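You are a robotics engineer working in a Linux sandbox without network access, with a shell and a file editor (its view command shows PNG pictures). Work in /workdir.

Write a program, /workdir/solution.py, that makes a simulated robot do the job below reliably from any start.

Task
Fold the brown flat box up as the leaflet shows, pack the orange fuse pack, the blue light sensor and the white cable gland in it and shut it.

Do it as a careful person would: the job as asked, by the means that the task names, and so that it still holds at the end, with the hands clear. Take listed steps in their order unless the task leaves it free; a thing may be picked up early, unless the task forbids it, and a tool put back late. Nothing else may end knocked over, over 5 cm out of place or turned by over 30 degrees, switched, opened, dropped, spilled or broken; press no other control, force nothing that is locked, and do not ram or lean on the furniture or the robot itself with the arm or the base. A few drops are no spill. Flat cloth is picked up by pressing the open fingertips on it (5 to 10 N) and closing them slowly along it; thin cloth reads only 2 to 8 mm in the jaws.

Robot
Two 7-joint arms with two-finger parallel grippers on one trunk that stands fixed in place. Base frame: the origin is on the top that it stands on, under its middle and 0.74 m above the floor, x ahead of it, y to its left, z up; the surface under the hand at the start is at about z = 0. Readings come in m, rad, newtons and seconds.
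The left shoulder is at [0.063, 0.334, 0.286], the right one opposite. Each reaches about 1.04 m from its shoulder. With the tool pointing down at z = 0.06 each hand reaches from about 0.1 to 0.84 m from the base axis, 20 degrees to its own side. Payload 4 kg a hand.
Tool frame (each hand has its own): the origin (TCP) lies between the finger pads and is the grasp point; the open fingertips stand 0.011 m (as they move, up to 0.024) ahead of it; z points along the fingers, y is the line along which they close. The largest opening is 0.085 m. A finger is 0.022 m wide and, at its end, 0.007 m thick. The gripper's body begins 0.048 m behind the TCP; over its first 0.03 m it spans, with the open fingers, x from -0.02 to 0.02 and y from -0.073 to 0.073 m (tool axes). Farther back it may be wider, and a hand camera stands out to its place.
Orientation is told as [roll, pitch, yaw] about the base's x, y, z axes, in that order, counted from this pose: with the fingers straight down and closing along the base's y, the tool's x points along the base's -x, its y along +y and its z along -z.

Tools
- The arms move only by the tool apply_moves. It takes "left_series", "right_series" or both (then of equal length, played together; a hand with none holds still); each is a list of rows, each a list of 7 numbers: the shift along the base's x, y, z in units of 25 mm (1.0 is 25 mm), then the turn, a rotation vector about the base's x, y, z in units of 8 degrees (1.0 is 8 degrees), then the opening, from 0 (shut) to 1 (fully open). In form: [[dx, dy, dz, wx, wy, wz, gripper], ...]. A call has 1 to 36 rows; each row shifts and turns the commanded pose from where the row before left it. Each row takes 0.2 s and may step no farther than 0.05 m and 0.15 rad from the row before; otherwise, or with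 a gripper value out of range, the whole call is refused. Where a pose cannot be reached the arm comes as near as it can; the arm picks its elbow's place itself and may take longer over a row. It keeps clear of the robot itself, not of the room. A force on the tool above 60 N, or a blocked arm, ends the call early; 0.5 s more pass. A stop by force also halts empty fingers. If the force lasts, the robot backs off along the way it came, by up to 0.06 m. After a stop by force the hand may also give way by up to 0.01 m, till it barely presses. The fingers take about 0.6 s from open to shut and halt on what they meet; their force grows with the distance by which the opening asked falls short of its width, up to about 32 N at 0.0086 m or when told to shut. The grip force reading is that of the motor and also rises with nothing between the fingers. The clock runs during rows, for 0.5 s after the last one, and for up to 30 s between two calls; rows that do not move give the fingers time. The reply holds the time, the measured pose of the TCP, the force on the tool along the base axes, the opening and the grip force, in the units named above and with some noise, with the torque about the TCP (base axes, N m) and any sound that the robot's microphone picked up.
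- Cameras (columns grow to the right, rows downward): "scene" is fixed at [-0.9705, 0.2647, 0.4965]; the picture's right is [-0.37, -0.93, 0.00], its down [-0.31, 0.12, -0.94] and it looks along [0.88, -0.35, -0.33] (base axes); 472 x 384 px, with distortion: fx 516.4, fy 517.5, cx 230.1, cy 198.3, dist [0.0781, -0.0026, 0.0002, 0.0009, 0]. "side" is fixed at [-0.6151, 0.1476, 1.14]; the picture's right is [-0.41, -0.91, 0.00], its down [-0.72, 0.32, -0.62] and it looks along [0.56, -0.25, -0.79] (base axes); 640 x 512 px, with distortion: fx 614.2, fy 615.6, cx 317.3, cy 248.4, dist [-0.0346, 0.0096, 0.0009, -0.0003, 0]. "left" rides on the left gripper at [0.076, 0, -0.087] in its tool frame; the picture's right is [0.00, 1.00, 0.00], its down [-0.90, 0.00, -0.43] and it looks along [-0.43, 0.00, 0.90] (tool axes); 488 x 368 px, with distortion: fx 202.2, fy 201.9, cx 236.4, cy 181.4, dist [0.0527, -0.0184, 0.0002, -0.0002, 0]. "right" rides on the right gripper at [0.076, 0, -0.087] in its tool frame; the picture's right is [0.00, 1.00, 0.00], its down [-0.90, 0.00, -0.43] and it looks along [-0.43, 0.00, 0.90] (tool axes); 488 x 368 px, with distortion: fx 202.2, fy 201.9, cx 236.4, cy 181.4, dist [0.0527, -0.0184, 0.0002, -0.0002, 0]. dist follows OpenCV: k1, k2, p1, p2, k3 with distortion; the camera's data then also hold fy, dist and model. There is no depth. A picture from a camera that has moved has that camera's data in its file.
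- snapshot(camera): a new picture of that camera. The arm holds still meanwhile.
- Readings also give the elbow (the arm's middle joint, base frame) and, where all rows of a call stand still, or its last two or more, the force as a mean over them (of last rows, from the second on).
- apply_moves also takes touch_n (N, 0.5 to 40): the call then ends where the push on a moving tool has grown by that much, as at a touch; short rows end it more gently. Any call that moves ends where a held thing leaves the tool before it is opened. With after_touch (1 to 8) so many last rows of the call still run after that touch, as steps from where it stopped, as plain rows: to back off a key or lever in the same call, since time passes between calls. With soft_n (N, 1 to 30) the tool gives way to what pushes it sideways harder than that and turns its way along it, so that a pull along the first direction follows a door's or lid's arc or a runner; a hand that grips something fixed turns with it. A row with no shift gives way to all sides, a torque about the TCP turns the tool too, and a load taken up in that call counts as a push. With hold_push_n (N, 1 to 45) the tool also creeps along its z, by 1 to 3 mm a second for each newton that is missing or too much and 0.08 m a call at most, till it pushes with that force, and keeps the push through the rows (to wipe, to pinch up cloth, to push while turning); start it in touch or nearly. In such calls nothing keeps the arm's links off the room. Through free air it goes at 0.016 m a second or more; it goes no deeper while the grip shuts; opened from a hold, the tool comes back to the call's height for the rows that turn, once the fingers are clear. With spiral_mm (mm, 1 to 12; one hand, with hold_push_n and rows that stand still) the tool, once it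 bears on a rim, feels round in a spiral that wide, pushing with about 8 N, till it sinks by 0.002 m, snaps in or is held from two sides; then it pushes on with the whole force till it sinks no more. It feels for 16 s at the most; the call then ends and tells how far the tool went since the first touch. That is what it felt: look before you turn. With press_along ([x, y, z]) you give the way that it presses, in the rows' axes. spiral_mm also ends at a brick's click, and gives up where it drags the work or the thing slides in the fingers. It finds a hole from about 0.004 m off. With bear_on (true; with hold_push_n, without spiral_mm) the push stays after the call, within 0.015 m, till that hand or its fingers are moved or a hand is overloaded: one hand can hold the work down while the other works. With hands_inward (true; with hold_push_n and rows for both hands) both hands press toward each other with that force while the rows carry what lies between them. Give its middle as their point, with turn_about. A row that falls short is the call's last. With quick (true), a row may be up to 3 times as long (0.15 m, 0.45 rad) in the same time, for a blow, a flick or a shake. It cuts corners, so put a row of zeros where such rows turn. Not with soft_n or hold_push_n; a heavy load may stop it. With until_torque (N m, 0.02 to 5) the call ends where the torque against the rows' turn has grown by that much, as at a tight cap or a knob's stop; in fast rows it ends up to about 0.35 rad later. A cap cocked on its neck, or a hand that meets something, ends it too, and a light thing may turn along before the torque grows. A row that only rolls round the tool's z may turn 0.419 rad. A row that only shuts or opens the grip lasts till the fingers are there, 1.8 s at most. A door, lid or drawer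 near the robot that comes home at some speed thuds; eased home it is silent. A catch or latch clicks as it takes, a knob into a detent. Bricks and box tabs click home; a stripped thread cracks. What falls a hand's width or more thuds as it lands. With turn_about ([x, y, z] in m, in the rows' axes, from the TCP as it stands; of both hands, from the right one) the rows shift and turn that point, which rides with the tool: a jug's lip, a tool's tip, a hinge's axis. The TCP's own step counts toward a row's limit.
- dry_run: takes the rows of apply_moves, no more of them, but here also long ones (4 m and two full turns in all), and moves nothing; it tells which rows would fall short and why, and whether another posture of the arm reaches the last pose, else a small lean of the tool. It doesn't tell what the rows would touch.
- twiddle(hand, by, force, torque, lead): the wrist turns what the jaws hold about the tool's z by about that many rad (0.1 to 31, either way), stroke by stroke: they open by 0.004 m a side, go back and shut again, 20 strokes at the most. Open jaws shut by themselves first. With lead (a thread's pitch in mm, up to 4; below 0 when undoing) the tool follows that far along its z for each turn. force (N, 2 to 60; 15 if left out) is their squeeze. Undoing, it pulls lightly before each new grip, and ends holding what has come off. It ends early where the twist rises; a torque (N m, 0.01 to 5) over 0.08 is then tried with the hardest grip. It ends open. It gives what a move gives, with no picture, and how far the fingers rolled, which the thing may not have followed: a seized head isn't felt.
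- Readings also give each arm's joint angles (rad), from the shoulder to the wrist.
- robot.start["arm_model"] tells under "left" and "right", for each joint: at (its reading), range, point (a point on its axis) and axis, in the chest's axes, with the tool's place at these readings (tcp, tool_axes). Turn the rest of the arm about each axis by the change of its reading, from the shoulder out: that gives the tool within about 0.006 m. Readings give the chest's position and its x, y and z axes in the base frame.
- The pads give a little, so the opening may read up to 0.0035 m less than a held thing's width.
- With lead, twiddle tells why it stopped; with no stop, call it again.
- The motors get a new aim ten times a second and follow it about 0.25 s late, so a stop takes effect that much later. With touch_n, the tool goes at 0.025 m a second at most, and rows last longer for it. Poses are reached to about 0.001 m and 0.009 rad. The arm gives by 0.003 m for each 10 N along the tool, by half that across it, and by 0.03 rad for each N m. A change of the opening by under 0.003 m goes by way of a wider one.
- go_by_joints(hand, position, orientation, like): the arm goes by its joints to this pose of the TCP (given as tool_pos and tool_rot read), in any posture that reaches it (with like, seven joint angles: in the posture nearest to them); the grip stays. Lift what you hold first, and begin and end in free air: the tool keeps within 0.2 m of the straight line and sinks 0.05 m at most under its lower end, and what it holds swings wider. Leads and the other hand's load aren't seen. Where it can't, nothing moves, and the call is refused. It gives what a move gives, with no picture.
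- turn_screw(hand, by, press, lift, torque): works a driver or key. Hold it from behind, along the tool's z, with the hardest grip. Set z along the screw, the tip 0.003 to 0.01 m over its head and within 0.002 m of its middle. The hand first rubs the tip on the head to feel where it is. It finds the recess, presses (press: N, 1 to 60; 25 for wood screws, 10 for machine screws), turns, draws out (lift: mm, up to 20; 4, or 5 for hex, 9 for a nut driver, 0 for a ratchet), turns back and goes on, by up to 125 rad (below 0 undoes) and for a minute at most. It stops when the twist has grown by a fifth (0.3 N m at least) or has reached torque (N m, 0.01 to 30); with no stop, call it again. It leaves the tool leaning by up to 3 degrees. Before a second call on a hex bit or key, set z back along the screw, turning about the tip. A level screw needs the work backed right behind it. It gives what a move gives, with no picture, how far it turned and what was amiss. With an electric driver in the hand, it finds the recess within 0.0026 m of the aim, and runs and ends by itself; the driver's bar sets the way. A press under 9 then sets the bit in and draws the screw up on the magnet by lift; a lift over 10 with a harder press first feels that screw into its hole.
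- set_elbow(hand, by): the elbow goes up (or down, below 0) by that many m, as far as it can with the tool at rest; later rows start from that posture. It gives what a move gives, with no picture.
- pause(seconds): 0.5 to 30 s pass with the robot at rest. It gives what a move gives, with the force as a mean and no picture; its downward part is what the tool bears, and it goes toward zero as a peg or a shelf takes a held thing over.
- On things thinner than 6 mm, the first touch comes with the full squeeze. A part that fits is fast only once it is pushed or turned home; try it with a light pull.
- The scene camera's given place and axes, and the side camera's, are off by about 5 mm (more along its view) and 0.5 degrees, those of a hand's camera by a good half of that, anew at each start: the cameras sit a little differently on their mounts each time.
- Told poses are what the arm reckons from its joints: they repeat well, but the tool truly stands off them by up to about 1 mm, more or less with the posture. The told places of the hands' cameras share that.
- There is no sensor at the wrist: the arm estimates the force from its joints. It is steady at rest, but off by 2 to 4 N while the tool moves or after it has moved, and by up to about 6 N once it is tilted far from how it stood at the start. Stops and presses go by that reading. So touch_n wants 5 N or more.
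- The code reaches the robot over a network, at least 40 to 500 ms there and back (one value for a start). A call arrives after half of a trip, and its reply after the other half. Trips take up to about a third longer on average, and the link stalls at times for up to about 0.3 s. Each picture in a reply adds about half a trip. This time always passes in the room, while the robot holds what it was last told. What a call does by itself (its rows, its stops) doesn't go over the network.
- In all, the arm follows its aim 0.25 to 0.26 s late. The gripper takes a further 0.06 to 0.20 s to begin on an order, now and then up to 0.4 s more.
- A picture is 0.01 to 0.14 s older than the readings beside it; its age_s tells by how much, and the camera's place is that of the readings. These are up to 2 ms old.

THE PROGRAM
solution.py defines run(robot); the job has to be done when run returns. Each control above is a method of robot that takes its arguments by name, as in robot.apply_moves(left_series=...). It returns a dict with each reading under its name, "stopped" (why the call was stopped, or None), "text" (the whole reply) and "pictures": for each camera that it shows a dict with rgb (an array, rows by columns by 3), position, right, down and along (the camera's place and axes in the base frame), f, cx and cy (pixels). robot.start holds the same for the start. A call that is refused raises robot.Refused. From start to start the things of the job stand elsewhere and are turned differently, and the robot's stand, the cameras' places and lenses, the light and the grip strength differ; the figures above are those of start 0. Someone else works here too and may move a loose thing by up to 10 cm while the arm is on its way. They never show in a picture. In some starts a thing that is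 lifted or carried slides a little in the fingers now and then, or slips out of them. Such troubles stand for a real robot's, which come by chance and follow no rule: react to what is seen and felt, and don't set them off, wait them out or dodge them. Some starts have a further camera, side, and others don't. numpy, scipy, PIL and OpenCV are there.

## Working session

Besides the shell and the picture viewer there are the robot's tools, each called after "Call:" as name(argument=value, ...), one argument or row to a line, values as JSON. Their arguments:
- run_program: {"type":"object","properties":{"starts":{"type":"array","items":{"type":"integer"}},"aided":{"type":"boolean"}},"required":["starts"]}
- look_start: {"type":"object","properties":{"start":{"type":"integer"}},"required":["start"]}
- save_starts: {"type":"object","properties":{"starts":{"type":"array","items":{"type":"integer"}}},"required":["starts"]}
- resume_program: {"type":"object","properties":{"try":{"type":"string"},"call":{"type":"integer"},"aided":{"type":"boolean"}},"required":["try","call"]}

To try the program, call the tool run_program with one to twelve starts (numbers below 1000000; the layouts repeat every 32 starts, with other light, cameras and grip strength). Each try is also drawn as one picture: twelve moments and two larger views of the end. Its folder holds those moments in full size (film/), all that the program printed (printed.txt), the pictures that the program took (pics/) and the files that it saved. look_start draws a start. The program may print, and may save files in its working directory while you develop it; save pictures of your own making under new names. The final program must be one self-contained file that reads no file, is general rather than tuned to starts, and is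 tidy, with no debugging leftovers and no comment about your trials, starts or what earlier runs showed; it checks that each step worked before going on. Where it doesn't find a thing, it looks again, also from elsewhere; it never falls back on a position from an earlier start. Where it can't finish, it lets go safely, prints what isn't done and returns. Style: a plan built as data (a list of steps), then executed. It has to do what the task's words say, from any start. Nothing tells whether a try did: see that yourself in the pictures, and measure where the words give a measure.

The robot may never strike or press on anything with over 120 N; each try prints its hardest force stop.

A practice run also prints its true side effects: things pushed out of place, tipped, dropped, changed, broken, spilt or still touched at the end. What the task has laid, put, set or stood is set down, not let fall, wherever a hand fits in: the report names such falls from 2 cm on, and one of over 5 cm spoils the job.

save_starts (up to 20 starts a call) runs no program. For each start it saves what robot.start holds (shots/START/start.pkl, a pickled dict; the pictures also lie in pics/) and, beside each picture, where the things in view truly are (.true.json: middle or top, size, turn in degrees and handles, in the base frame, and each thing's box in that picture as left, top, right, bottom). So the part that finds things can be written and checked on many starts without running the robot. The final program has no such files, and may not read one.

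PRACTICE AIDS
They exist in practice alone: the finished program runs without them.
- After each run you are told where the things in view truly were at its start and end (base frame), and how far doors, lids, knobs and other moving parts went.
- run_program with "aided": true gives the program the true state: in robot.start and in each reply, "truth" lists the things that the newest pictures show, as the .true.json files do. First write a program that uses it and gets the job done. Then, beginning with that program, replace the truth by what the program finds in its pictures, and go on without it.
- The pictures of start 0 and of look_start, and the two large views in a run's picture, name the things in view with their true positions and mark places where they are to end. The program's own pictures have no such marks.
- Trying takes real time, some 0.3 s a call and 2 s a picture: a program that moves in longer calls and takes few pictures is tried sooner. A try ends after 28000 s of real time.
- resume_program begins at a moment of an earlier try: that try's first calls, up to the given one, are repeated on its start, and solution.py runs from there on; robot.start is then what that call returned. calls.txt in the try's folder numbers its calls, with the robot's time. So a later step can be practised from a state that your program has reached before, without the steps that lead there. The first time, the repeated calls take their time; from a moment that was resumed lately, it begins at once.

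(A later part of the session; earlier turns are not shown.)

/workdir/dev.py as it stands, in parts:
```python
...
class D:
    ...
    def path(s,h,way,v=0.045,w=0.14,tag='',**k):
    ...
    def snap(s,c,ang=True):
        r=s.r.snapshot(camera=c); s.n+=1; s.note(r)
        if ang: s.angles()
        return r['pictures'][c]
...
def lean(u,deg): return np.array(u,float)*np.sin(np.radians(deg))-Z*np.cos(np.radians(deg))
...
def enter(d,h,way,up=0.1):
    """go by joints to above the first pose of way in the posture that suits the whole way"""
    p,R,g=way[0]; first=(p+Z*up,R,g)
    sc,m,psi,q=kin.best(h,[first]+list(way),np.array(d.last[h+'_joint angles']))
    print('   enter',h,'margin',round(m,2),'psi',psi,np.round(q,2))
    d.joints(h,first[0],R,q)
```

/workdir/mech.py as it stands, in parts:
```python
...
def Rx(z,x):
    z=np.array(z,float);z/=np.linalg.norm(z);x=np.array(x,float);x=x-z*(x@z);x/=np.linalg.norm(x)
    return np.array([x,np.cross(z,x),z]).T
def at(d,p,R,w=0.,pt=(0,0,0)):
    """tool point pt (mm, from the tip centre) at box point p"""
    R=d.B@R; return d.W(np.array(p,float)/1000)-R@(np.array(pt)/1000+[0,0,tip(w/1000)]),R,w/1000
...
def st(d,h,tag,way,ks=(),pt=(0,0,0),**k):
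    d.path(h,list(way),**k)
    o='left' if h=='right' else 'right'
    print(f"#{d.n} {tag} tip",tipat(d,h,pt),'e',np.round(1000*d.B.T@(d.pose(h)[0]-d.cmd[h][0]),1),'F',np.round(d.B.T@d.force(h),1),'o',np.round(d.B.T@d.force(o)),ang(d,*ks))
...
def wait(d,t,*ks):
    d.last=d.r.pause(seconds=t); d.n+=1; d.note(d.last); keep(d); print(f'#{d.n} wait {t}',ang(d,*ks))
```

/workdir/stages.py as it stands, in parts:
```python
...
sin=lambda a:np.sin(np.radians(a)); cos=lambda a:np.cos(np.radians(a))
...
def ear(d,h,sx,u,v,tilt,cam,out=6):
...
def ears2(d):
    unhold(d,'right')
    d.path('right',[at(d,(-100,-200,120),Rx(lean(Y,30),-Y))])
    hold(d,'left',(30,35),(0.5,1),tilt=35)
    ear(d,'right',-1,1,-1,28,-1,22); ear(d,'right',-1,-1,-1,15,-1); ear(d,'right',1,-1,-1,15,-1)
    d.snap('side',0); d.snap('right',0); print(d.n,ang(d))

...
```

```bash
cd /workdir; ./lastlog | grep -v '^    q\|enter'; ./sheet 4 0.8
```

```text
runs/023_start14
     press left [29.1 33.6  8.7] [-1.   1.4 12.1]
#47 45 tip [-81.3 118.5  14.6] e [-1.9  2.4  0.7] F [-9.8  2.6  0.9] o [ 6. -2. 12.] LS=100.4 LB=18.4 box [ 9. -4.  2.] 40.0 0
#48 90 tip [-58.6  96.6  15. ] e [-0.9  4.1  1. ] F [-7.4  5.9  5.1] o [ 5. -4. 10.] LS=96.2 LB=19.6 box [ 36. -19.   2.] 41.0 0
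#49 135 tip [-65.1  53.6  14.5] e [-0.1  2.5  0.5] F [-3.1  2.1  2.5] o [ 4. -5.  9.] LS=93.0 LB=21.7 box [ 47. -26.   2.] 46.0 0
#50 wait 5 LS=93.0 LB=21.1 box [ 47. -26.   2.] 46.0 0
#51 rel tip [-67.4 108.7  90.5] e [-0.   1.1  0.6] F [ 1.1 -0.1  2.9] o [ 5. -1. 11.] LS=76.9 LB=13.7 box [ 48. -26.   2.] 45.0 0
#56 45 tip [ -79.  -115.9   13.6] e [ 0.2  0.1 -0.4] F [-0.8 -0.2  1. ] o [ 4. -1. 12.] LS=76.9 LF=0.0 box [ 47. -25.   2.] 45.0 0
#57 90 tip [-58.9 -95.8  14.4] e [-1.4 -3.3  0.4] F [-4.6 -6.6  1.4] o [ 4.  1. 12.] LS=83.2 LF=0.0 box [ 47. -25.   2.] 45.0 0
#58 135 tip [-64.5 -50.6  14. ] e [0.4 0.4 0. ] F [ 0.1 -1.8  1.9] o [ 5.  1. 13.] LS=80.9 LF=0.0 box [ 47. -24.   2.] 45.0 0
#59 wait 5 LS=81.1 LF=0.0 box [ 47. -24.   2.] 45.0 0
#60 rel tip [ -67.  -107.4   90.4] e [0.3 0.4 0.4] F [ 0.4 -0.   0.8] o [ 4. -2. 12.] LS=76.9 LF=0.0 box [ 49. -25.   2.] 46.0 0
#65 45 tip [  79.3 -116.2   14.1] e [ 0.  -0.2  0.1] F [-0.4 -0.7  1.7] o [ 4. -2. 12.] RS=79.3 RF=-0.6 box [ 49. -25.   2.] 46.0 0
#66 90 tip [ 57.4 -93.1  14.8] e [-0.1 -0.7  0.8] F [-2.7 -2.2  2.4] o [ 3. -2. 12.] RS=79.3 RF=-0.6 box [ 49. -25.   2.] 46.0 0
#67 135 tip [ 65.2 -51.2  14. ] e [ 0.4 -0.2  0. ] F [-0.6 -2.   2.2] o [ 4. -2. 12.] RS=79.3 RF=-0.6 box [ 48. -24.   2.] 46.0 0
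#68 wait 5 RS=79.3 RF=-0.6 box [ 48. -24.   2.] 46.0 0
#69 rel tip [  67.4 -108.2   90.2] e [ 0.1 -0.5  0.2] F [-0.2 -2.7  1.6] o [ 3. -2. 12.] RS=79.3 RF=-0.6 box [ 48. -24.   2.] 46.0 0
71 LS=76.9 RS=79.3 LF=0.0 RF=-0.6 LB=13.6 RB=84.5 fw=0.1 wt=-0.0 iw=-0.0 bw=0.1 lid=-0.1 flap=0.0? LW=0.1? RW=0.1? box [ 48. -24.   2.] 46.0 0
     press left [-9.6 57.5  8.5] [ 3.7  3.2 22.2]
     press left [-9.6 57.5  8.6] [ 1.5  3.9 24.9]
     press left [-9.5 57.5  8.6] [ 1.2  1.3 26. ]
     press left [-9.8 57.6  8.3] [ 0.   0.4 26.6]
#79 low tip [  -0.2 -188.9   -0.2] e [-0.3 -6.5  2. ] F [ -0.2 -12.7   1.1] o [ 2.  1. 27.] LS=76.9 RS=79.3 LF=0.0 RF=-0.6 fw=0.1 wt=0.0 iw=0.0 box [0. 0. 1.] 46.0 0
#80 q6 tip [  -0.5 -186.8   15.7] e [-0.5 -5.8  1.7] F [ -0.1 -10.1   2. ] o [ 2.  2. 27.] LS=76.9 RS=79.3 LF=0.0 RF=-0.6 fw=2.1 wt=7.2 iw=6.5 box [0. 0. 1.] 46.0 0
#81 q12 tip [  -0.6 -180.8   30.6] e [-0.7 -4.2  1. ] F [-0.  -9.2  1.1] o [ 2.  2. 27.] LS=76.9 RS=79.3 LF=0.0 RF=-0.6 fw=2.1 wt=17.0 iw=14.0 box [0. 0. 1.] 46.0 0
#82 q18 tip [  -0.6 -170.6   43.9] e [-0.6 -0.9 -0.3] F [-0.5 -3.4 -0.1] o [ 2.  2. 27.] LS=76.9 RS=79.3 LF=0.0 RF=-0.6 fw=2.1 wt=33.7 iw=14.0 box [0. 0. 2.] 46.0 0
#83 q24 tip [   0.5 -160.1   57.7] e [0.5 0.6 0.3] F [-0.2 -1.6  0.1] o [ 2.  2. 27.] LS=76.9 RS=79.3 LF=0.0 RF=-0.6 fw=0.4 wt=12.0 iw=-1.3 box [0. 0. 1.] 46.0 0
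#84 wait 3 LS=76.9 RS=79.3 LF=0.0 RF=-0.6 fw=0.4 wt=12.0 iw=-1.3 box [0. 0. 1.] 46.0 0
#85 rel tip [  -0.6 -199.3   61.7] e [-0.6  0.7  0.1] F [-0.9 -1.2  0.3] o [ 2.  2. 27.] LS=76.9 RS=79.3 LF=0.0 RF=-0.6 fw=0.4 wt=12.0 iw=-1.3 box [0. 0. 1.] 46.0 0
/workdir/runs/023_start14 8
```

```bash
cd /workdir; python3 - <<'E'
s=open('stages.py').read()
s=s.replace("ear(d,'right',-1,1,-1,28,-1,22)","earlean(d,'right',-1,1)")
s+='''
def earlean(d,h,sx,u):
    R=rot(Y,sx*18)@Rx(lean(u*Y,27),-u*Y)
    key=('R' if sx>0 else 'L')+('B' if u>0 else 'F'); ks=(key,key[0]+'S')
    P=lambda ps,r=52,z=16: at(d,(sx*(97-r*sin(ps)),u*(78+r*cos(ps)),z),R)
    enter(d,h,[P(-35),P(120)])
    d.path(h,[P(-35,z=90)]); d.snap(h,0); d.path(h,[P(-35)])
    st(d,h,'20',[P(a) for a in (-15,5)],ks,v=0.008)
    st(d,h,'45',[P(25,z=24)],ks,v=0.008)
    st(d,h,'90',[P(a,50,34) for a in (45,65)],ks,v=0.008)
    st(d,h,'135',[P(a,46,36) for a in (90,105,120)],ks,v=0.008); wait(d,5,*ks)
    st(d,h,'rel',[P(90,48,36),P(60,50,36),P(45,52,36),P(45,z=90)],ks,v=0.02)
'''
open('stages.py','w').write(s)
E
```

```text
(no output)
```

Call:
resume_program(
  try="022_start14",
  call=35,
  aided=true,
)

```text
start 14: the program ran to its end; ended at 178 s after 53 calls; force stops 0; side effects: kit box is still touched; kit box right back ear is still touched; picture: runs/024_start14/film.png
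truly, at the start (base frame, m): brown flat box middle [0.325, -0.393, 0.002], turned 43.0 degrees; orange fuse pack middle [0.55, -0.58, 0.009], turned 122.0 degrees; brown flat box inside top [0.323, -0.392, 0.003], turned 43.0 degrees; blue light sensor middle [0.468, -0.624, 0.009], turned -83.0 degrees; white cable gland middle [0.588, -0.413, 0.01], turned -51.0 degrees; leaflet middle [0.51, -0.116, 0.133], turned -39.0 degrees; brown flat box front wall middle [0.397, -0.472, 0.002], turned to -0.0 degrees (shut 90.0, open 0.0); brown flat box wall top middle [0.417, -0.493, 0.002], turned to -0.0 degrees (shut 90.0, open 0.0); brown flat box inner wall middle [0.436, -0.514, 0.002], turned to -0.0 degrees (shut 90.0, open 0.0); brown flat box right front ear middle [0.487, -0.39, 0.002], turned to -0.0 degrees (shut 90.0, open 0.0); brown flat box right side middle [0.414, -0.31, 0.002], turned to 0.0 degrees (shut 90.0, open 0.0); brown flat box left front ear middle [0.308, -0.555, 0.002], turned to -0.0 degrees (shut 90.0, open 0.0); brown flat box right back ear middle [0.342, -0.232, 0.002], turned to 0.0 degrees (shut 90.0, open 0.0); brown flat box right lid wing middle [0.262, -0.161, 0.002], turned to 0.0 degrees (shut 90.0, open 0.0); brown flat box left side middle [0.235, -0.476, 0.002], turned to 0.0 degrees (shut 90.0, open 0.0); brown flat box back wall middle [0.252, -0.315, 0.002], turned to -0.0 degrees (shut 90.0, open 0.0)
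truly, at the end (base frame, m): brown flat box middle [0.327, -0.391, 0.001], turned 41.0 degrees; orange fuse pack middle [0.55, -0.58, 0.009], turned 122.0 degrees; brown flat box inside top [0.326, -0.39, 0.003], turned 41.0 degrees; blue light sensor middle [0.468, -0.624, 0.009], turned -83.0 degrees; white cable gland middle [0.588, -0.413, 0.01], turned -51.0 degrees; brown flat box right back ear middle [0.328, -0.282, 0.031], turned to 84.1 degrees (shut 90.0, open 0.0); brown flat box back wall middle [0.256, -0.31, 0.002], turned to 0.2 degrees (shut 90.0, open 0.0); brown flat box right side middle [0.403, -0.325, 0.027], turned to 80.4 degrees (shut 90.0, open 0.0); brown flat box inner wall middle [0.435, -0.515, 0.01], turned to -0.6 degrees (shut 90.0, open 0.0); brown flat box wall top middle [0.416, -0.494, 0.005], turned to 6.4 degrees (shut 90.0, open 0.0); brown flat box left back ear middle [0.216, -0.379, 0.034], turned to 82.4 degrees (shut 90.0, open 0.0); brown flat box right front ear middle [0.434, -0.404, 0.032], turned to 86.0 degrees (shut 90.0, open 0.0); brown flat box front wall middle [0.397, -0.472, 0.003], turned to 3.4 degrees (shut 90.0, open 0.0); brown flat box left side middle [0.249, -0.459, 0.026], turned to 74.5 degrees (shut 90.0, open 0.0); brown flat box left front ear middle [0.323, -0.502, 0.034], turned to 84.6 degrees (shut 90.0, open 0.0); brown flat box lid middle [0.189, -0.233, 0.002], turned to -0.2 degrees (shut 90.0, open 0.0)
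truly, parts that move: brown flat box front wall turns from 90 (shut) to 0 (open) degrees: -0 at the start, -0 to 18 on the way, 3.4 at the end; brown flat box wall top turns from 90 (shut) to 0 (open) degrees: -0 at the start, -0 to 21.1 on the way, 6.4 at the end; brown flat box inner wall turns from 90 (shut) to 0 (open) degrees: -0 at the start, -0.6 to 14 on the way, -0.6 at the end; brown flat box right front ear turns from 90 (shut) to 0 (open) degrees: -0 at the start, -0.6 to 147.5 on the way, 86 at the end; brown flat box right side turns from 90 (shut) to 0 (open) degrees: 0 at the start, 0 to 84.9 on the way, 80.4 at the end; brown flat box left front ear turns from 90 (shut) to 0 (open) degrees: -0 at the start, -0 to 145.9 on the way, 84.6 at the end; brown flat box right back ear turns from 90 (shut) to 0 (open) degrees: 0 at the start, 0 to 85.2 on the way, 84.1 at the end; brown flat box right lid wing turns from 90 (shut) to 0 (open) degrees: 0 at the start, 0 to 0 on the way, 0 at the end
```

```bash
cd /workdir; ./lastlog | grep -v '^    q\|enter'; ./sheet 4 0.8
```

```text
runs/024_start14
     press left [29.8 33.5  8.7] [ 0.1  1.5 11.7]
     press left [29.8 33.5  8.6] [-0.4  0.9 13.4]
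#48 20 tip [-93.  129.8  16.3] e [-0.5 -0.   0.4] F [-0.7 -0.3  1.7] o [ 1.  1. 14.] LS=89.3 LB=22.3 box [-1. -0.  2.] 41.0 0
#49 45 tip [-74.9 125.4  23.8] e [ 0.3  0.3 -0.1] F [-0.2  0.7  0.9] o [ 1.  1. 14.] LS=91.9 LB=45.0 box [-1. -0.  2.] 41.0 0
#50 90 tip [-52.   99.4  33.9] e [-0.2  0.3 -0. ] F [-1.1 -0.   2.6] o [ 1.  0. 14.] LS=91.7 LB=91.0 box [-1. -0.  2.] 41.0 0
#51 135 tip [-57.6  55.1  37. ] e [-0.4  0.1  1.1] F [-0.2 -0.4  1.3] o [ 1.  1. 14.] LS=77.3 LB=141.8 box [-1. -1.  2.] 41.0 0
#52 wait 5 LS=76.6 LB=141.7 box [-1. -1.  2.] 41.0 0
#53 rel tip [-61.4 115.   90.2] e [-1.1  0.4  0.3] F [-0.1  0.5  0.2] o [ 1.  1. 14.] LS=73.4 LB=82.5 box [-1. -1.  2.] 41.0 0
#58 45 tip [ -79.4 -116.3   14.3] e [-0.1 -0.3  0.3] F [-1.9 -2.3  1.7] o [ 1.  0. 14.] LS=81.7 LF=46.3 box [-1. -1.  2.] 41.0 0
#59 90 tip [-57.3 -92.7  14.1] e [ 0.2 -0.5  0.1] F [-0.2 -1.3 -0.2] o [ 1.  0. 14.] LS=81.5 LF=86.5 box [-1. -1.  2.] 41.0 0
#60 135 tip [-64.6 -50.6  14.1] e [0.2 0.3 0.1] F [-0.4 -2.6  2. ] o [ 1.  0. 14.] LS=75.0 LF=145.9 box [-1. -1.  2.] 41.0 0
#61 wait 5 LS=74.6 LF=145.4 box [-1. -1.  2.] 41.0 0
#62 rel tip [ -66.9 -107.3   90.6] e [0.4 0.5 0.6] F [-0.2 -1.9  0. ] o [ 1.  1. 14.] LS=74.5 LF=84.6 box [-1. -1.  2.] 41.0 0
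#67 45 tip [  79.5 -116.5   14. ] e [ 0.3 -0.4  0. ] F [ 1.  -0.8 -0.7] o [ 1.  1. 14.] RS=83.8 RF=42.8 box [-1. -1.  2.] 41.0 0
#68 90 tip [ 57.2 -92.7  14.3] e [-0.3 -0.3  0.3] F [-2.2 -2.4  1. ] o [ 1.  1. 14.] RS=84.9 RF=85.3 box [-1. -1.  2.] 41.0 0
#69 135 tip [ 64.8 -51.3  14.4] e [ 0.1 -0.3  0.4] F [-0.8 -2.9  1.5] o [ 1.  1. 14.] RS=80.2 RF=147.4 box [-1. -1.  2.] 41.0 0
#70 wait 5 RS=79.9 RF=147.5 box [-1. -1.  2.] 41.0 0
#71 rel tip [  67.5 -107.6   90. ] e [0.2 0.1 0. ] F [-0.2 -0.4  1.2] o [ 1.  1. 14.] RS=79.5 RF=86.1 box [-1. -1.  2.] 41.0 0
73 LS=74.5 RS=79.5 LF=84.6 RF=86.1 LB=82.4 RB=84.9 fw=0.0 wt=-0.0 iw=-0.0 bw=0.1 lid=-0.1 flap=0.0? LW=0.0? RW=0.0? box [-1. -1.  2.] 41.0 0
     press left [30.7 34.4  8.5] [ 1.7  4.4 23.2]
     press left [30.7 34.5  8.5] [ 0.1  2.3 24.9]
     press left [30.6 34.4  8.6] [ 0.2  1.7 26.8]
#80 low tip [  -0.3 -187.9   -0.3] e [-0.3 -5.5  1.9] F [-2.  -9.6  3.5] o [ 2.  2. 26.] LS=74.5 RS=80.3 LF=84.6 RF=86.1 fw=0.0 wt=-0.0 iw=-0.0 box [0. 0. 1.] 41.0 0
#81 q6 tip [  -0.8 -186.1   15.4] e [-0.8 -5.2  1.4] F [-1.8 -8.9  1.8] o [ 2.  2. 27.] LS=74.5 RS=80.3 LF=84.6 RF=86.1 fw=5.0 wt=3.9 iw=3.4 box [-0.  1.  1.] 41.0 0
#82 q12 tip [  -1.  -181.7   31.4] e [-1.1 -5.1  1.8] F [  0.3 -10.2   2.1] o [ 2.  2. 27.] LS=74.5 RS=80.3 LF=84.6 RF=86.1 fw=8.9 wt=9.2 iw=8.4 box [-0.  1.  1.] 41.0 0
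#83 q18 tip [  -1.1 -174.6   46. ] e [-1.1 -4.6  1.9] F [-2.3 -9.2  3.2] o [ 2.  3. 27.] LS=74.5 RS=80.3 LF=84.6 RF=86.1 fw=13.4 wt=13.6 iw=12.5 box [-0.  1.  1.] 41.0 0
#84 q24 tip [  -1.  -164.6   59.5] e [-1.  -3.7  2.2] F [-1.8 -6.9  4. ] o [ 3.  3. 27.] LS=74.5 RS=80.3 LF=84.6 RF=86.1 fw=18.0 wt=21.1 iw=14.0 box [-0.  1.  1.] 41.0 0
#85 wait 3 LS=74.5 RS=80.3 LF=84.6 RF=86.0 fw=18.0 wt=21.1 iw=14.0 box [-0.  1.  1.] 41.0 0
#86 rel tip [  -0.7 -200.3   61.8] e [-0.7 -0.3  0.2] F [ 0.6 -1.3  1.9] o [ 2.  3. 27.] LS=74.5 RS=80.4 LF=84.6 RF=86.0 fw=3.4 wt=6.4 iw=-0.6 box [-0.  1.  1.] 41.0 0
/workdir/runs/024_start14 8
```

```bash
cd /workdir; ls; cat dev.py; cat mech.py
```

```text
__pycache__
dev.py
kin.py
lastlog
lay.py
mech.py
pics
runs
sheet
shots
solution.py
stages.py
start0
tab.py
vis.py
import numpy as np, time, os, pickle, json, cv2
from scipy.spatial.transform import Rotation as Rot
np.set_printoptions(precision=4,suppress=True,linewidth=160)
import builtins
_log=None
def print(*a,**k):
    global _log
    if "/runs/" not in os.getcwd(): return builtins.print(*a,**k)
    if _log is None: _log=open("log.txt","w")
    builtins.print(*a,**k,file=_log,flush=True)
R0=np.diag([-1.,1,-1])
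def Rof(rpy): return Rot.from_euler('xyz',rpy).as_matrix()@R0
def rot(ax,deg):
    ax=np.array(ax,float); return Rot.from_rotvec(ax/np.linalg.norm(ax)*np.radians(deg)).as_matrix()
X,Y,Z=np.eye(3)
def tip(w): return 0.011+np.sqrt(0.0575**2-(0.037-(0.085-w)/2)**2)-0.044
def frame(z,y):
    z=np.array(z,float);z/=np.linalg.norm(z);y=np.array(y,float);y=y-z*(y@z);y/=np.linalg.norm(y)
    return np.array([np.cross(y,z),y,z]).T
class D:
    def __init__(s,robot):
        s.r=robot; s.last=robot.start; s.T={}; s.n=0
        s.cmd={h:[*s.pose(h),min(0.085,s.last[h+'_gripper_width'])] for h in('left','right')}
        s.note(robot.start)
    def note(s,r):
        t=r.get('truth') or []
        if isinstance(t,dict): t=t.get('things',t)
        for x in t: s.T[x['name'].replace('brown flat box','').strip() or 'box']=x
        s.seen=[x['name'].replace('brown flat box','').strip() or 'box' for x in t]
    def pose(s,h): return np.array(s.last[h+'_tool_pos']),Rof(s.last[h+'_tool_rot'])
    def force(s,h): return np.array(s.last[h+'_wrist_force'])
    def boxframe(s):
        b=s.T['box']; s.o=np.array([*b['centre'][:2],0.]); s.B=rot(Z,b['yaw'])
    def W(s,p): return s.o+s.B@np.array(p,float)
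    def L(s,p): return s.B.T@(np.array(p)-s.o)
    def rows(s,h,way,v=0.045,w=0.14):
        p,R,g=s.cmd[h]; out=[]
        for q,Q,gg in way:
            gg=g if gg is None else gg
            d=np.array(q)-p; r=Rot.from_matrix(Q@R.T).as_rotvec()
            n=int(max(1,np.ceil(np.linalg.norm(d)/v),np.ceil(np.linalg.norm(r)/w)))
            for i in range(n): out.append([*map(float,d/n/0.025),*map(float,np.degrees(r)/n/8),float(np.clip((g+(gg-g)*(i+1)/n)/0.085,0,1))])
            p,R,g=np.array(q,float),Q,gg
        return out,[p,R,g]
    def path(s,h,way,v=0.045,w=0.14,tag='',**k):
        rows,end=s.rows(h,way,v,w)
        for i in range(0,len(rows),36):
            s.last=s.r.apply_moves(**{h+'_series':rows[i:i+36]},**k); s.n+=1; s.note(s.last)
            odd=[l for l in s.last['text'].split('\n') if not l.startswith(('left_','right_','chest','clock')) and 'joints allow' not in l]
            if s.last['stopped'] or odd: print('   !!',s.last['stopped'],odd)
            if s.last['stopped'] or any('reach' in l for l in odd):
                end=[*s.pose(h),end[2]]; break
        s.cmd[h]=end; s.show(h,tag)
        return s.last
    def show(s,h,tag=''):
        p,R=s.pose(h)
        print(f"#{s.n} t{s.last['clock']} {tag} {h[0]} p",s.L(p),'err',np.round(1000*s.B.T@(p-s.cmd[h][0]),1),'F',np.round(s.B.T@s.force(h),1),'w',s.last[h+'_gripper_width'],s.last[h+'_grip_force'])
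    def go(s,h,p,R=None,g=None,**k): return s.path(h,[(p,s.cmd[h][1] if R is None else R,g)],**k)
    def joints(s,h,p,R,like=None):
        k={} if like is None else {'like':[float(x) for x in like]}
        s.last=s.r.go_by_joints(hand=h,position=[float(x) for x in p],orientation=[float(x) for x in Rot.from_matrix(R@R0).as_euler('xyz')],**k); s.n+=1
        s.cmd[h]=[np.array(p),R,s.cmd[h][2]]; s.show(h,'joints'); print('    q',s.last[h+'_joint angles'])
    def snap(s,c,ang=True):
        r=s.r.snapshot(camera=c); s.n+=1; s.note(r)
        if ang: s.angles()
        return r['pictures'][c]
    def angles(s):
        b=s.T['box']
        print('     box',np.round(1000*s.L(b['centre'])),b['yaw'],b['tilt'],{k:s.T[k]['now'] for k in s.seen if 'now' in s.T[k]})
def pinch(d,hinge,u,a,az,phi,w,sgn=1):
    """A's inner tip corner at hinge+a*u, height az; phi>0 raises B (outer finger). mm, deg"""
    u=np.array(u,float); c,s_=np.cos(np.radians(phi)),np.sin(np.radians(phi))
    y=u*c+Z*s_; z=-Z*c+u*s_; w=w/1000
    p=np.array(hinge,float)/1000+u*a/1000+Z*az/1000+y*w/2-z*tip(w)
    return d.W(p),d.B@frame(z,y*sgn),w
def corner(d,p,z,y,w=0.,at=(0,0)):
    """pose putting tool point (at_x, at_y, tip) [mm] at box point p [mm]"""
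    R=d.B@frame(z,y); return d.W(np.array(p,float)/1000)-R@[at[0]/1000,at[1]/1000,tip(w/1000)],R,w/1000
def lean(u,deg): return np.array(u,float)*np.sin(np.radians(deg))-Z*np.cos(np.radians(deg))
def variant(): return int(os.getcwd().split('start')[-1].split('_')[0])//32
import kin
def enter(d,h,way,up=0.1):
    """go by joints to above the first pose of way in the posture that suits the whole way"""
    p,R,g=way[0]; first=(p+Z*up,R,g)
    sc,m,psi,q=kin.best(h,[first]+list(way),np.array(d.last[h+'_joint angles']))
    print('   enter',h,'margin',round(m,2),'psi',psi,np.round(q,2))
    d.joints(h,first[0],R,q)
from dev import *
def Rx(z,x):
    z=np.array(z,float);z/=np.linalg.norm(z);x=np.array(x,float);x=x-z*(x@z);x/=np.linalg.norm(x)
    return np.array([x,np.cross(z,x),z]).T
def at(d,p,R,w=0.,pt=(0,0,0)):
    """tool point pt (mm, from the tip centre) at box point p"""
    R=d.B@R; return d.W(np.array(p,float)/1000)-R@(np.array(pt)/1000+[0,0,tip(w/1000)]),R,w/1000
def tipat(d,h,pt=(0,0,0)):
    p,R=d.pose(h); return np.round(1000*d.L(p+R@(np.array(pt)/1000+[0,0,tip(d.last[h+'_gripper_width'])])),1)
SHORT={'left side':'LS','right side':'RS','left front ear':'LF','right front ear':'RF','left back ear':'LB','right back ear':'RB','front wall':'fw','wall top':'wt','inner wall':'iw','back wall':'bw','lid':'lid','lid flap':'flap','left lid wing':'LW','right lid wing':'RW'}
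def ang(d,*ks):
    b=d.T['box']
    return ' '.join(f"{v}={d.T[k]['now']}"+('' if k in d.seen else '?') for k,v in SHORT.items() if k in d.T and (v in ks or not ks))+f" box {np.round(1000*d.L(b['centre']))} {b['yaw']} {b['tilt']}"
def quiet(d):
    d.show=lambda *a,**k:None
def st(d,h,tag,way,ks=(),pt=(0,0,0),**k):
    d.path(h,list(way),**k)
    o='left' if h=='right' else 'right'
    print(f"#{d.n} {tag} tip",tipat(d,h,pt),'e',np.round(1000*d.B.T@(d.pose(h)[0]-d.cmd[h][0]),1),'F',np.round(d.B.T@d.force(h),1),'o',np.round(d.B.T@d.force(o)),ang(d,*ks))
def press(d,h,F,F0,axes=(1,1,1),n=4,c=0.5,tol=2,lim=14):
    """bring the force on the tool (box axes) to F"""
    for i in range(n):
        e=(np.array(F,float)-d.B.T@(d.force(h)-F0))*axes
        if np.abs(e).max()<tol: break
        step=-e*c; step*=min(1,lim/np.linalg.norm(step))
        d.go(h,d.cmd[h][0]+d.B@step/1000,v=0.004)
        print('     press',h,tipat(d,h),np.round(d.B.T@(d.force(h)-F0),1))
def cmdtip(d,h,pt=(0,0,0)):
    p,R,w=d.cmd[h]; return 1000*d.L(p+R@(np.array(pt)/1000+[0,0,tip(w)]))
import glob
def keep(d):
    os.makedirs('st',exist_ok=True); pickle.dump((d.cmd,d.T,d.o,d.B,d.last),open(f'st/{d.n}.pkl','wb'))
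def start(robot,tr=None,n=None):
    d=D(robot); quiet(d)
    if tr:
        d.cmd,T,d.o,d.B,d.last=pickle.load(open(glob.glob(f'/workdir/runs/{tr}*/st/{n}.pkl')[0],'rb')); d.T={**T,**d.T}; d.n=n
    else: d.boxframe()
    d.show=lambda *a,**k: keep(d)
    return d
def both(d,tag,ways,ks=(),pts=None,v=0.004,w=0.12,**k):
    rows={h:[] for h in ways}
    for i in range(len(next(iter(ways.values())))):
        n=max(len(d.rows(h,[ways[h][i]],v,w)[0]) for h in ways)
        for h in ways:
            p,R,g=d.cmd[h]; q,Q,gg=ways[h][i]; gg=g if gg is None else gg
            r=Rot.from_matrix(Q@R.T).as_rotvec()
            rows[h]+=[[*map(float,(q-p)/n/0.025),*map(float,np.degrees(r)/n/8),float(np.clip((g+(gg-g)*(j+1)/n)/0.085,0,1))] for j in range(n)]
            d.cmd[h]=[np.array(q),Q,gg]
    for i in range(0,len(rows[h]),36):
        d.last=d.r.apply_moves(**{h+'_series':rows[h][i:i+36] for h in ways},**k); d.n+=1; d.note(d.last)
        odd=[l for l in d.last['text'].split('\n') if not l.startswith(('left_','right_','chest','clock')) and 'joints allow' not in l]
        if d.last['stopped'] or odd: print('   !!',d.last['stopped'],odd)
        if d.last['stopped']:
            for h in ways: d.cmd[h][:2]=d.pose(h)
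            break
    keep(d)
    print(f"#{d.n} {tag}",*[f"{h[0]} {tipat(d,h,(pts or {}).get(h,(0,0,0)))} e{np.round(1000*d.B.T@(d.pose(h)[0]-d.cmd[h][0]))} F{np.round(d.B.T@d.force(h))}" for h in ways],ang(d,*ks))
def wait(d,t,*ks):
    d.last=d.r.pause(seconds=t); d.n+=1; d.note(d.last); keep(d); print(f'#{d.n} wait {t}',ang(d,*ks))
```

```bash
cd /workdir; cat stages.py; cat solution.py; cat kin.py; cat sheet; cat lastlog
```

```text
from mech import *
sin=lambda a:np.sin(np.radians(a)); cos=lambda a:np.cos(np.radians(a))
def sides(d):
    R={'left':Rx(lean(-Y,25),-X),'right':Rx(lean(Y,15),-X)}
    pts={'left':(11,0,0),'right':(-11,0,0)}; sg={'left':1,'right':-1}
    low={'left':7*sin(25),'right':7*sin(15)}
    P=lambda h,r,z: at(d,(sg[h]*(96.5+r),0,z+low[h]),R[h],0,pts[h])
    S=lambda tag,*rz,v=0.004: both(d,tag,{h:[P(h,*a) for a in rz] for h in R},('LS','RS'),pts,v=v)
    d.go('right',d.pose('right')[0]+[0.0,-0.2,0.05])
    for h in ('right','left'): enter(d,h,[P(h,58,8),P(h,-20,35)])
    S('down',(58,60),(58,6),v=0.04); d.snap('left',0)
    F0={h:d.force(h) for h in R}; dp=12
    S('low',(58,-2),(51.5-dp,-2),v=0.005)
    for i in range(3):
        F=np.mean([sg[h]*(d.B.T@(d.force(h)-F0[h]))[0] for h in R])
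        if F>25: break
        dp=min(24,dp*27/max(F,8)); S('sq',(51.5-dp,-2))
    A=lambda th: (51.5*cos(th)-dp*cos(max(0,th-10)),51.5*sin(th)-2-11*sin(max(0,th-10)))
    S('lift',*[A(t) for t in range(5,40,5)],v=0.003)
    wait(d,2,'LS','RS')
    S('rel',(44,27),(60,30),v=0.01)
    S('again',(60,1),(44,1),v=0.008)
    B=lambda th: (51.5*cos(th)-6,1+51.5*(sin(th)-sin(15))-max(0,th-45)/45*9)
    for h in ('left','right'):
        T=lambda tag,*rz: both(d,tag,{g:[P(g,*a) if g==h else tuple(d.cmd[g]) for a in rz] for g in R},('LS','RS'),pts,v=0.005)
        T('45',B(25),B(35),B(45)); T('90',B(60),B(75),B(90)); T('135',(-16,28),(-26,22))
    wait(d,5,'LS','RS')
    S('rel',(0,35),(25,35),(25,90),v=0.02); d.snap('side',0); d.boxframe()
def hold(d,h,p,u,F=16,tilt=30):
    u=np.array([*u,0.]);u/=np.linalg.norm(u)
    R=Rx(lean(-u,tilt),u)
    hw=[at(d,(*p,z),R) for z in (80,18,0)]
    enter(d,h,hw,0.05); d.path(h,hw[:2]); F0=d.force(h); d.path(h,hw[2:],v=0.005)
    press(d,h,(0,0,F),F0,n=3,tol=4)
def unhold(d,h):
    d.go(h,d.pose(h)[0]+[0,0,0.002],v=0.01); d.go(h,d.cmd[h][0]+[0,0,0.1])
def ear(d,h,sx,u,v,tilt,cam,out=6):
    R=rot(Y,sx*out)@Rx(lean(-v*Y,tilt),cam*X)
    key=('R' if sx>0 else 'L')+('B' if u>0 else 'F'); ks=(key,key[0]+'S')
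    P=lambda ps,r=42,z=14: at(d,(sx*(97-r*sin(ps)),u*(78+r*cos(ps)),z),R)
    enter(d,h,[P(-45),P(120)])
    d.path(h,[P(-45,z=90)]); d.snap(h,0); d.path(h,[P(-45)])
    st(d,h,'45',[P(a) for a in (-20,0,25)],ks,v=0.008)
    st(d,h,'90',[P(a) for a in (45,70)],ks,v=0.008)
    st(d,h,'135',[P(a) for a in (90,105,120,130)],ks,v=0.008); wait(d,5,*ks)
    st(d,h,'rel',[P(100),P(70),P(45),P(45,z=90)],ks,v=0.02)
def ears(d):
    d.path('left',[at(d,(60,220,130),Rx(lean(-Y,30),-X))])
    hold(d,'right',(-10,-35),(0,-1)); ear(d,'left',1,1,1,25,-1)
def ears2(d):
    unhold(d,'right')
    d.path('right',[at(d,(-100,-200,120),Rx(lean(Y,30),-Y))])
    hold(d,'left',(30,35),(0.5,1),tilt=35)
    earlean(d,'right',-1,1); ear(d,'right',-1,-1,-1,15,-1); ear(d,'right',1,-1,-1,15,-1)
    d.snap('side',0); d.snap('right',0); print(d.n,ang(d))

def two(d,A,B):
    """pose from the inner tip corners of the inner (A) and outer (B) finger in the y-z plane"""
    A=np.array([0,*A],float);B=np.array([0,*B],float);w=np.linalg.norm(A-B);y=(A-B)/w
    z=np.array([0,y[2],-y[1]])
    return at(d,(A+B)/2,Rx(z,-X),w)
def front1(d,h='right'):
    ks=('fw','wt','iw','LF','RF','LS','RS')
    R=Rx(-Z,-Y); pt=(-11,0,0)
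    P=lambda y,z: at(d,(0,y,z),R,0,pt)
    enter(d,h,[P(-200,0),P(-70,80)])
    d.path(h,[P(-197,60),P(-197,6)]); d.snap(h,0)
    S=lambda tag,*yz,v=0.004: st(d,h,tag,[P(*a) for a in yz],ks,pt,v=v)
    S('low',(-197,-2),(-182,-2))
    def C(q,k=0.55,dr=0):
        a=np.cumsum([q,k*q,k*q*0.9]); L=np.array([51,6.8,48.6-dr])
        return -81.6-L@cos(a),L@sin(a)
    for q in (6,12,18,24):
        y,z=C(q); S(f'q{q}',(y+6*cos(2*q-10),z-2-3*sin(2*q)),v=0.003)
    wait(d,3,*ks); S('rel',(y-15,z),(-200,z),v=0.01)

def earlean(d,h,sx,u):
    R=rot(Y,sx*18)@Rx(lean(u*Y,27),-u*Y)
    key=('R' if sx>0 else 'L')+('B' if u>0 else 'F'); ks=(key,key[0]+'S')
    P=lambda ps,r=52,z=16: at(d,(sx*(97-r*sin(ps)),u*(78+r*cos(ps)),z),R)
    enter(d,h,[P(-35),P(120)])
    d.path(h,[P(-35,z=90)]); d.snap(h,0); d.path(h,[P(-35)])
    st(d,h,'20',[P(a) for a in (-15,5)],ks,v=0.008)
    st(d,h,'45',[P(25,z=24)],ks,v=0.008)
    st(d,h,'90',[P(a,50,34) for a in (45,65)],ks,v=0.008)
    st(d,h,'135',[P(a,46,36) for a in (90,105,120)],ks,v=0.008); wait(d,5,*ks)
    st(d,h,'rel',[P(90,48,36),P(60,50,36),P(45,52,36),P(45,z=90)],ks,v=0.02)
import sys; sys.path.insert(0,'/workdir')
from stages import *
def run(robot):
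    d=start(robot,'022',35)
    ears2(d); d.boxframe(); press(d,'left',(0,0,28),np.array([1,1,0.])); front1(d); d.snap('side',0); d.snap('right',0)
import numpy as np
UP,FORE,HAND=0.4208,0.3144,0.3095
SH={'left':np.array([0.06,0.33,0.2858]),'right':np.array([0.06,-0.33,0.2858])}
SG={'left':np.array([-1,1,1,1,1,1,1.]),'right':np.array([1,1,-1,1,-1,1,-1.])}
LO=np.array([-3.054,-2.199,-3.054,0.035,-3.054,-2.042,-3.054]);HI=np.array([3.054,2.199,3.054,2.5307,3.054,2.042,3.054])
FL=np.diag([-1.,-1,1])
def Rz(a):
    c,s=np.cos(a),np.sin(a);R=np.zeros(np.shape(a)+(3,3));R[...,0,0]=c;R[...,1,1]=c;R[...,0,1]=-s;R[...,1,0]=s;R[...,2,2]=1;return R
def Ry(a):
    c,s=np.cos(a),np.sin(a);R=np.zeros(np.shape(a)+(3,3));R[...,0,0]=c;R[...,2,2]=c;R[...,0,2]=s;R[...,2,0]=-s;R[...,1,1]=1;return R
def wrap(a): return (a+np.pi)%(2*np.pi)-np.pi
def fk(h,q):
    t=np.asarray(q)*SG[h]
    A=Rz(t[...,0])@Ry(t[...,1]);B=A@Rz(t[...,2])@Ry(t[...,3]);C=B@Rz(t[...,4])@Ry(t[...,5])@Rz(t[...,6])@FL
    E=SH[h]+UP*A[...,2];W=E+FORE*B[...,2]
    return E,W,W+HAND*C[...,2],C
def ik(h,p,R,psi,s2=1,s6=1):
    """psi: 0 = elbow up. broadcasts"""
    W=p-HAND*R[...,2]-SH[h];d=np.linalg.norm(W,axis=-1,keepdims=True);n=W/d
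    dc=np.clip(d,0.11,UP+FORE-1e-6)
    a=(UP**2-FORE**2+dc**2)/(2*dc);r=np.sqrt(np.maximum(UP**2-a*a,0))
    v=np.array([0,0,1.])-n*n[...,2:];v/=np.linalg.norm(v,axis=-1,keepdims=True)+1e-12;w=np.cross(n,v)
    psi=np.asarray(psi)[...,None]
    u=(a*n+r*(np.cos(psi)*v+np.sin(psi)*w))/UP;f=(dc*n-UP*u)/FORE
    t2=s2*np.arccos(np.clip(u[...,2],-1,1));t1=np.arctan2(s2*u[...,1],s2*u[...,0])
    A=Rz(t1)@Ry(t2);fl=np.einsum('...ji,...j->...i',A,f)
    t3=np.arctan2(fl[...,1],fl[...,0]);t4=np.arccos(np.clip(fl[...,2],-1,1))
    L=np.swapaxes(A@Rz(t3)@Ry(t4),-1,-2)@R@FL
    t6=s6*np.arccos(np.clip(L[...,2,2],-1,1));t5=np.arctan2(s6*L[...,1,2],s6*L[...,0,2]);t7=np.arctan2(s6*L[...,2,1],-s6*L[...,2,0])
    return np.stack([t1,t2,t3,t4,t5,t6,t7],-1)*SG[h]
def margin(q): return np.minimum(q-LO,HI-q).min(-1)
def best(h,way,cur=None):
    p=np.array([w[0] for w in way]);R=np.array([w[1] for w in way]);out=[]
    for s2 in(1,-1):
      for s6 in(1,-1):
        for psi in np.radians(np.arange(-70,71,10)):
            q=np.unwrap(ik(h,p,R,psi,s2,s6),axis=0)
            m=margin(q).min()
            out.append((min(m,0.4)-0.15*abs(psi)-(0 if cur is None else 0.02*np.abs(q[0]-cur).sum()),m,np.degrees(psi),q[0]))
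    return max(out,key=lambda o:o[0])
if __name__=='__main__':
    import pickle
    d=pickle.load(open('shots/3/start.pkl','rb'))
    for h in SH:
        q=np.array(d[h+'_joint angles']);E,W,p,R=fk(h,q);print(p,d[h+'_tool_pos'],E,d[h+'_elbow'],R.round(3))
        for s2 in(1,-1):
          for s6 in (1,-1):
            qq=ik(h,p,R,0.2,s2,s6);print(qq.round(2),np.abs(fk(h,qq)[2]-p).max(),np.abs(fk(h,qq)[3]-R).max())
#!/usr/bin/env python3
import sys,glob,cv2,numpy as np
# sheet [cols] [scale] [pattern] [run]
cols=int(sys.argv[1]); sc=float(sys.argv[2]); pat=sys.argv[3] if len(sys.argv)>3 else '*'
d=sys.argv[4] if len(sys.argv)>4 else sorted(glob.glob('/workdir/runs/*'))[-1]
if not d.startswith('/'): d=glob.glob(f'/workdir/runs/{d}*')[0]
fs=sorted(f for p in pat.split(',') for f in glob.glob(f'{d}/pics/{p}.png') if '/000_' not in f or p.startswith('000'))
ims=[]
for f in fs:
    im=cv2.imread(f); im=cv2.resize(im,(int(488*sc),int(368*sc)),interpolation=cv2.INTER_CUBIC)
    cv2.putText(im,f.split('/')[-1][:-4],(4,16),0,0.55,(0,255,255),1); ims.append(im)
while len(ims)%cols: ims.append(np.zeros_like(ims[0]))
cv2.imwrite('/workdir/pics/s.png',np.vstack([np.hstack(ims[i:i+cols]) for i in range(0,len(ims),cols)])); print(d,len(fs))
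#!/bin/bash
d=$(ls -d runs/* | tail -1); echo $d; sed -e "s/'//g; s/right \(side\|front\|back\|lid\)/R\1/g; s/left \(side\|front\|back\|lid\)/L\1/g; s/front ear/fe/g; s/back ear/be/g; s/lid wing/wing/g" $d/log.txt
```

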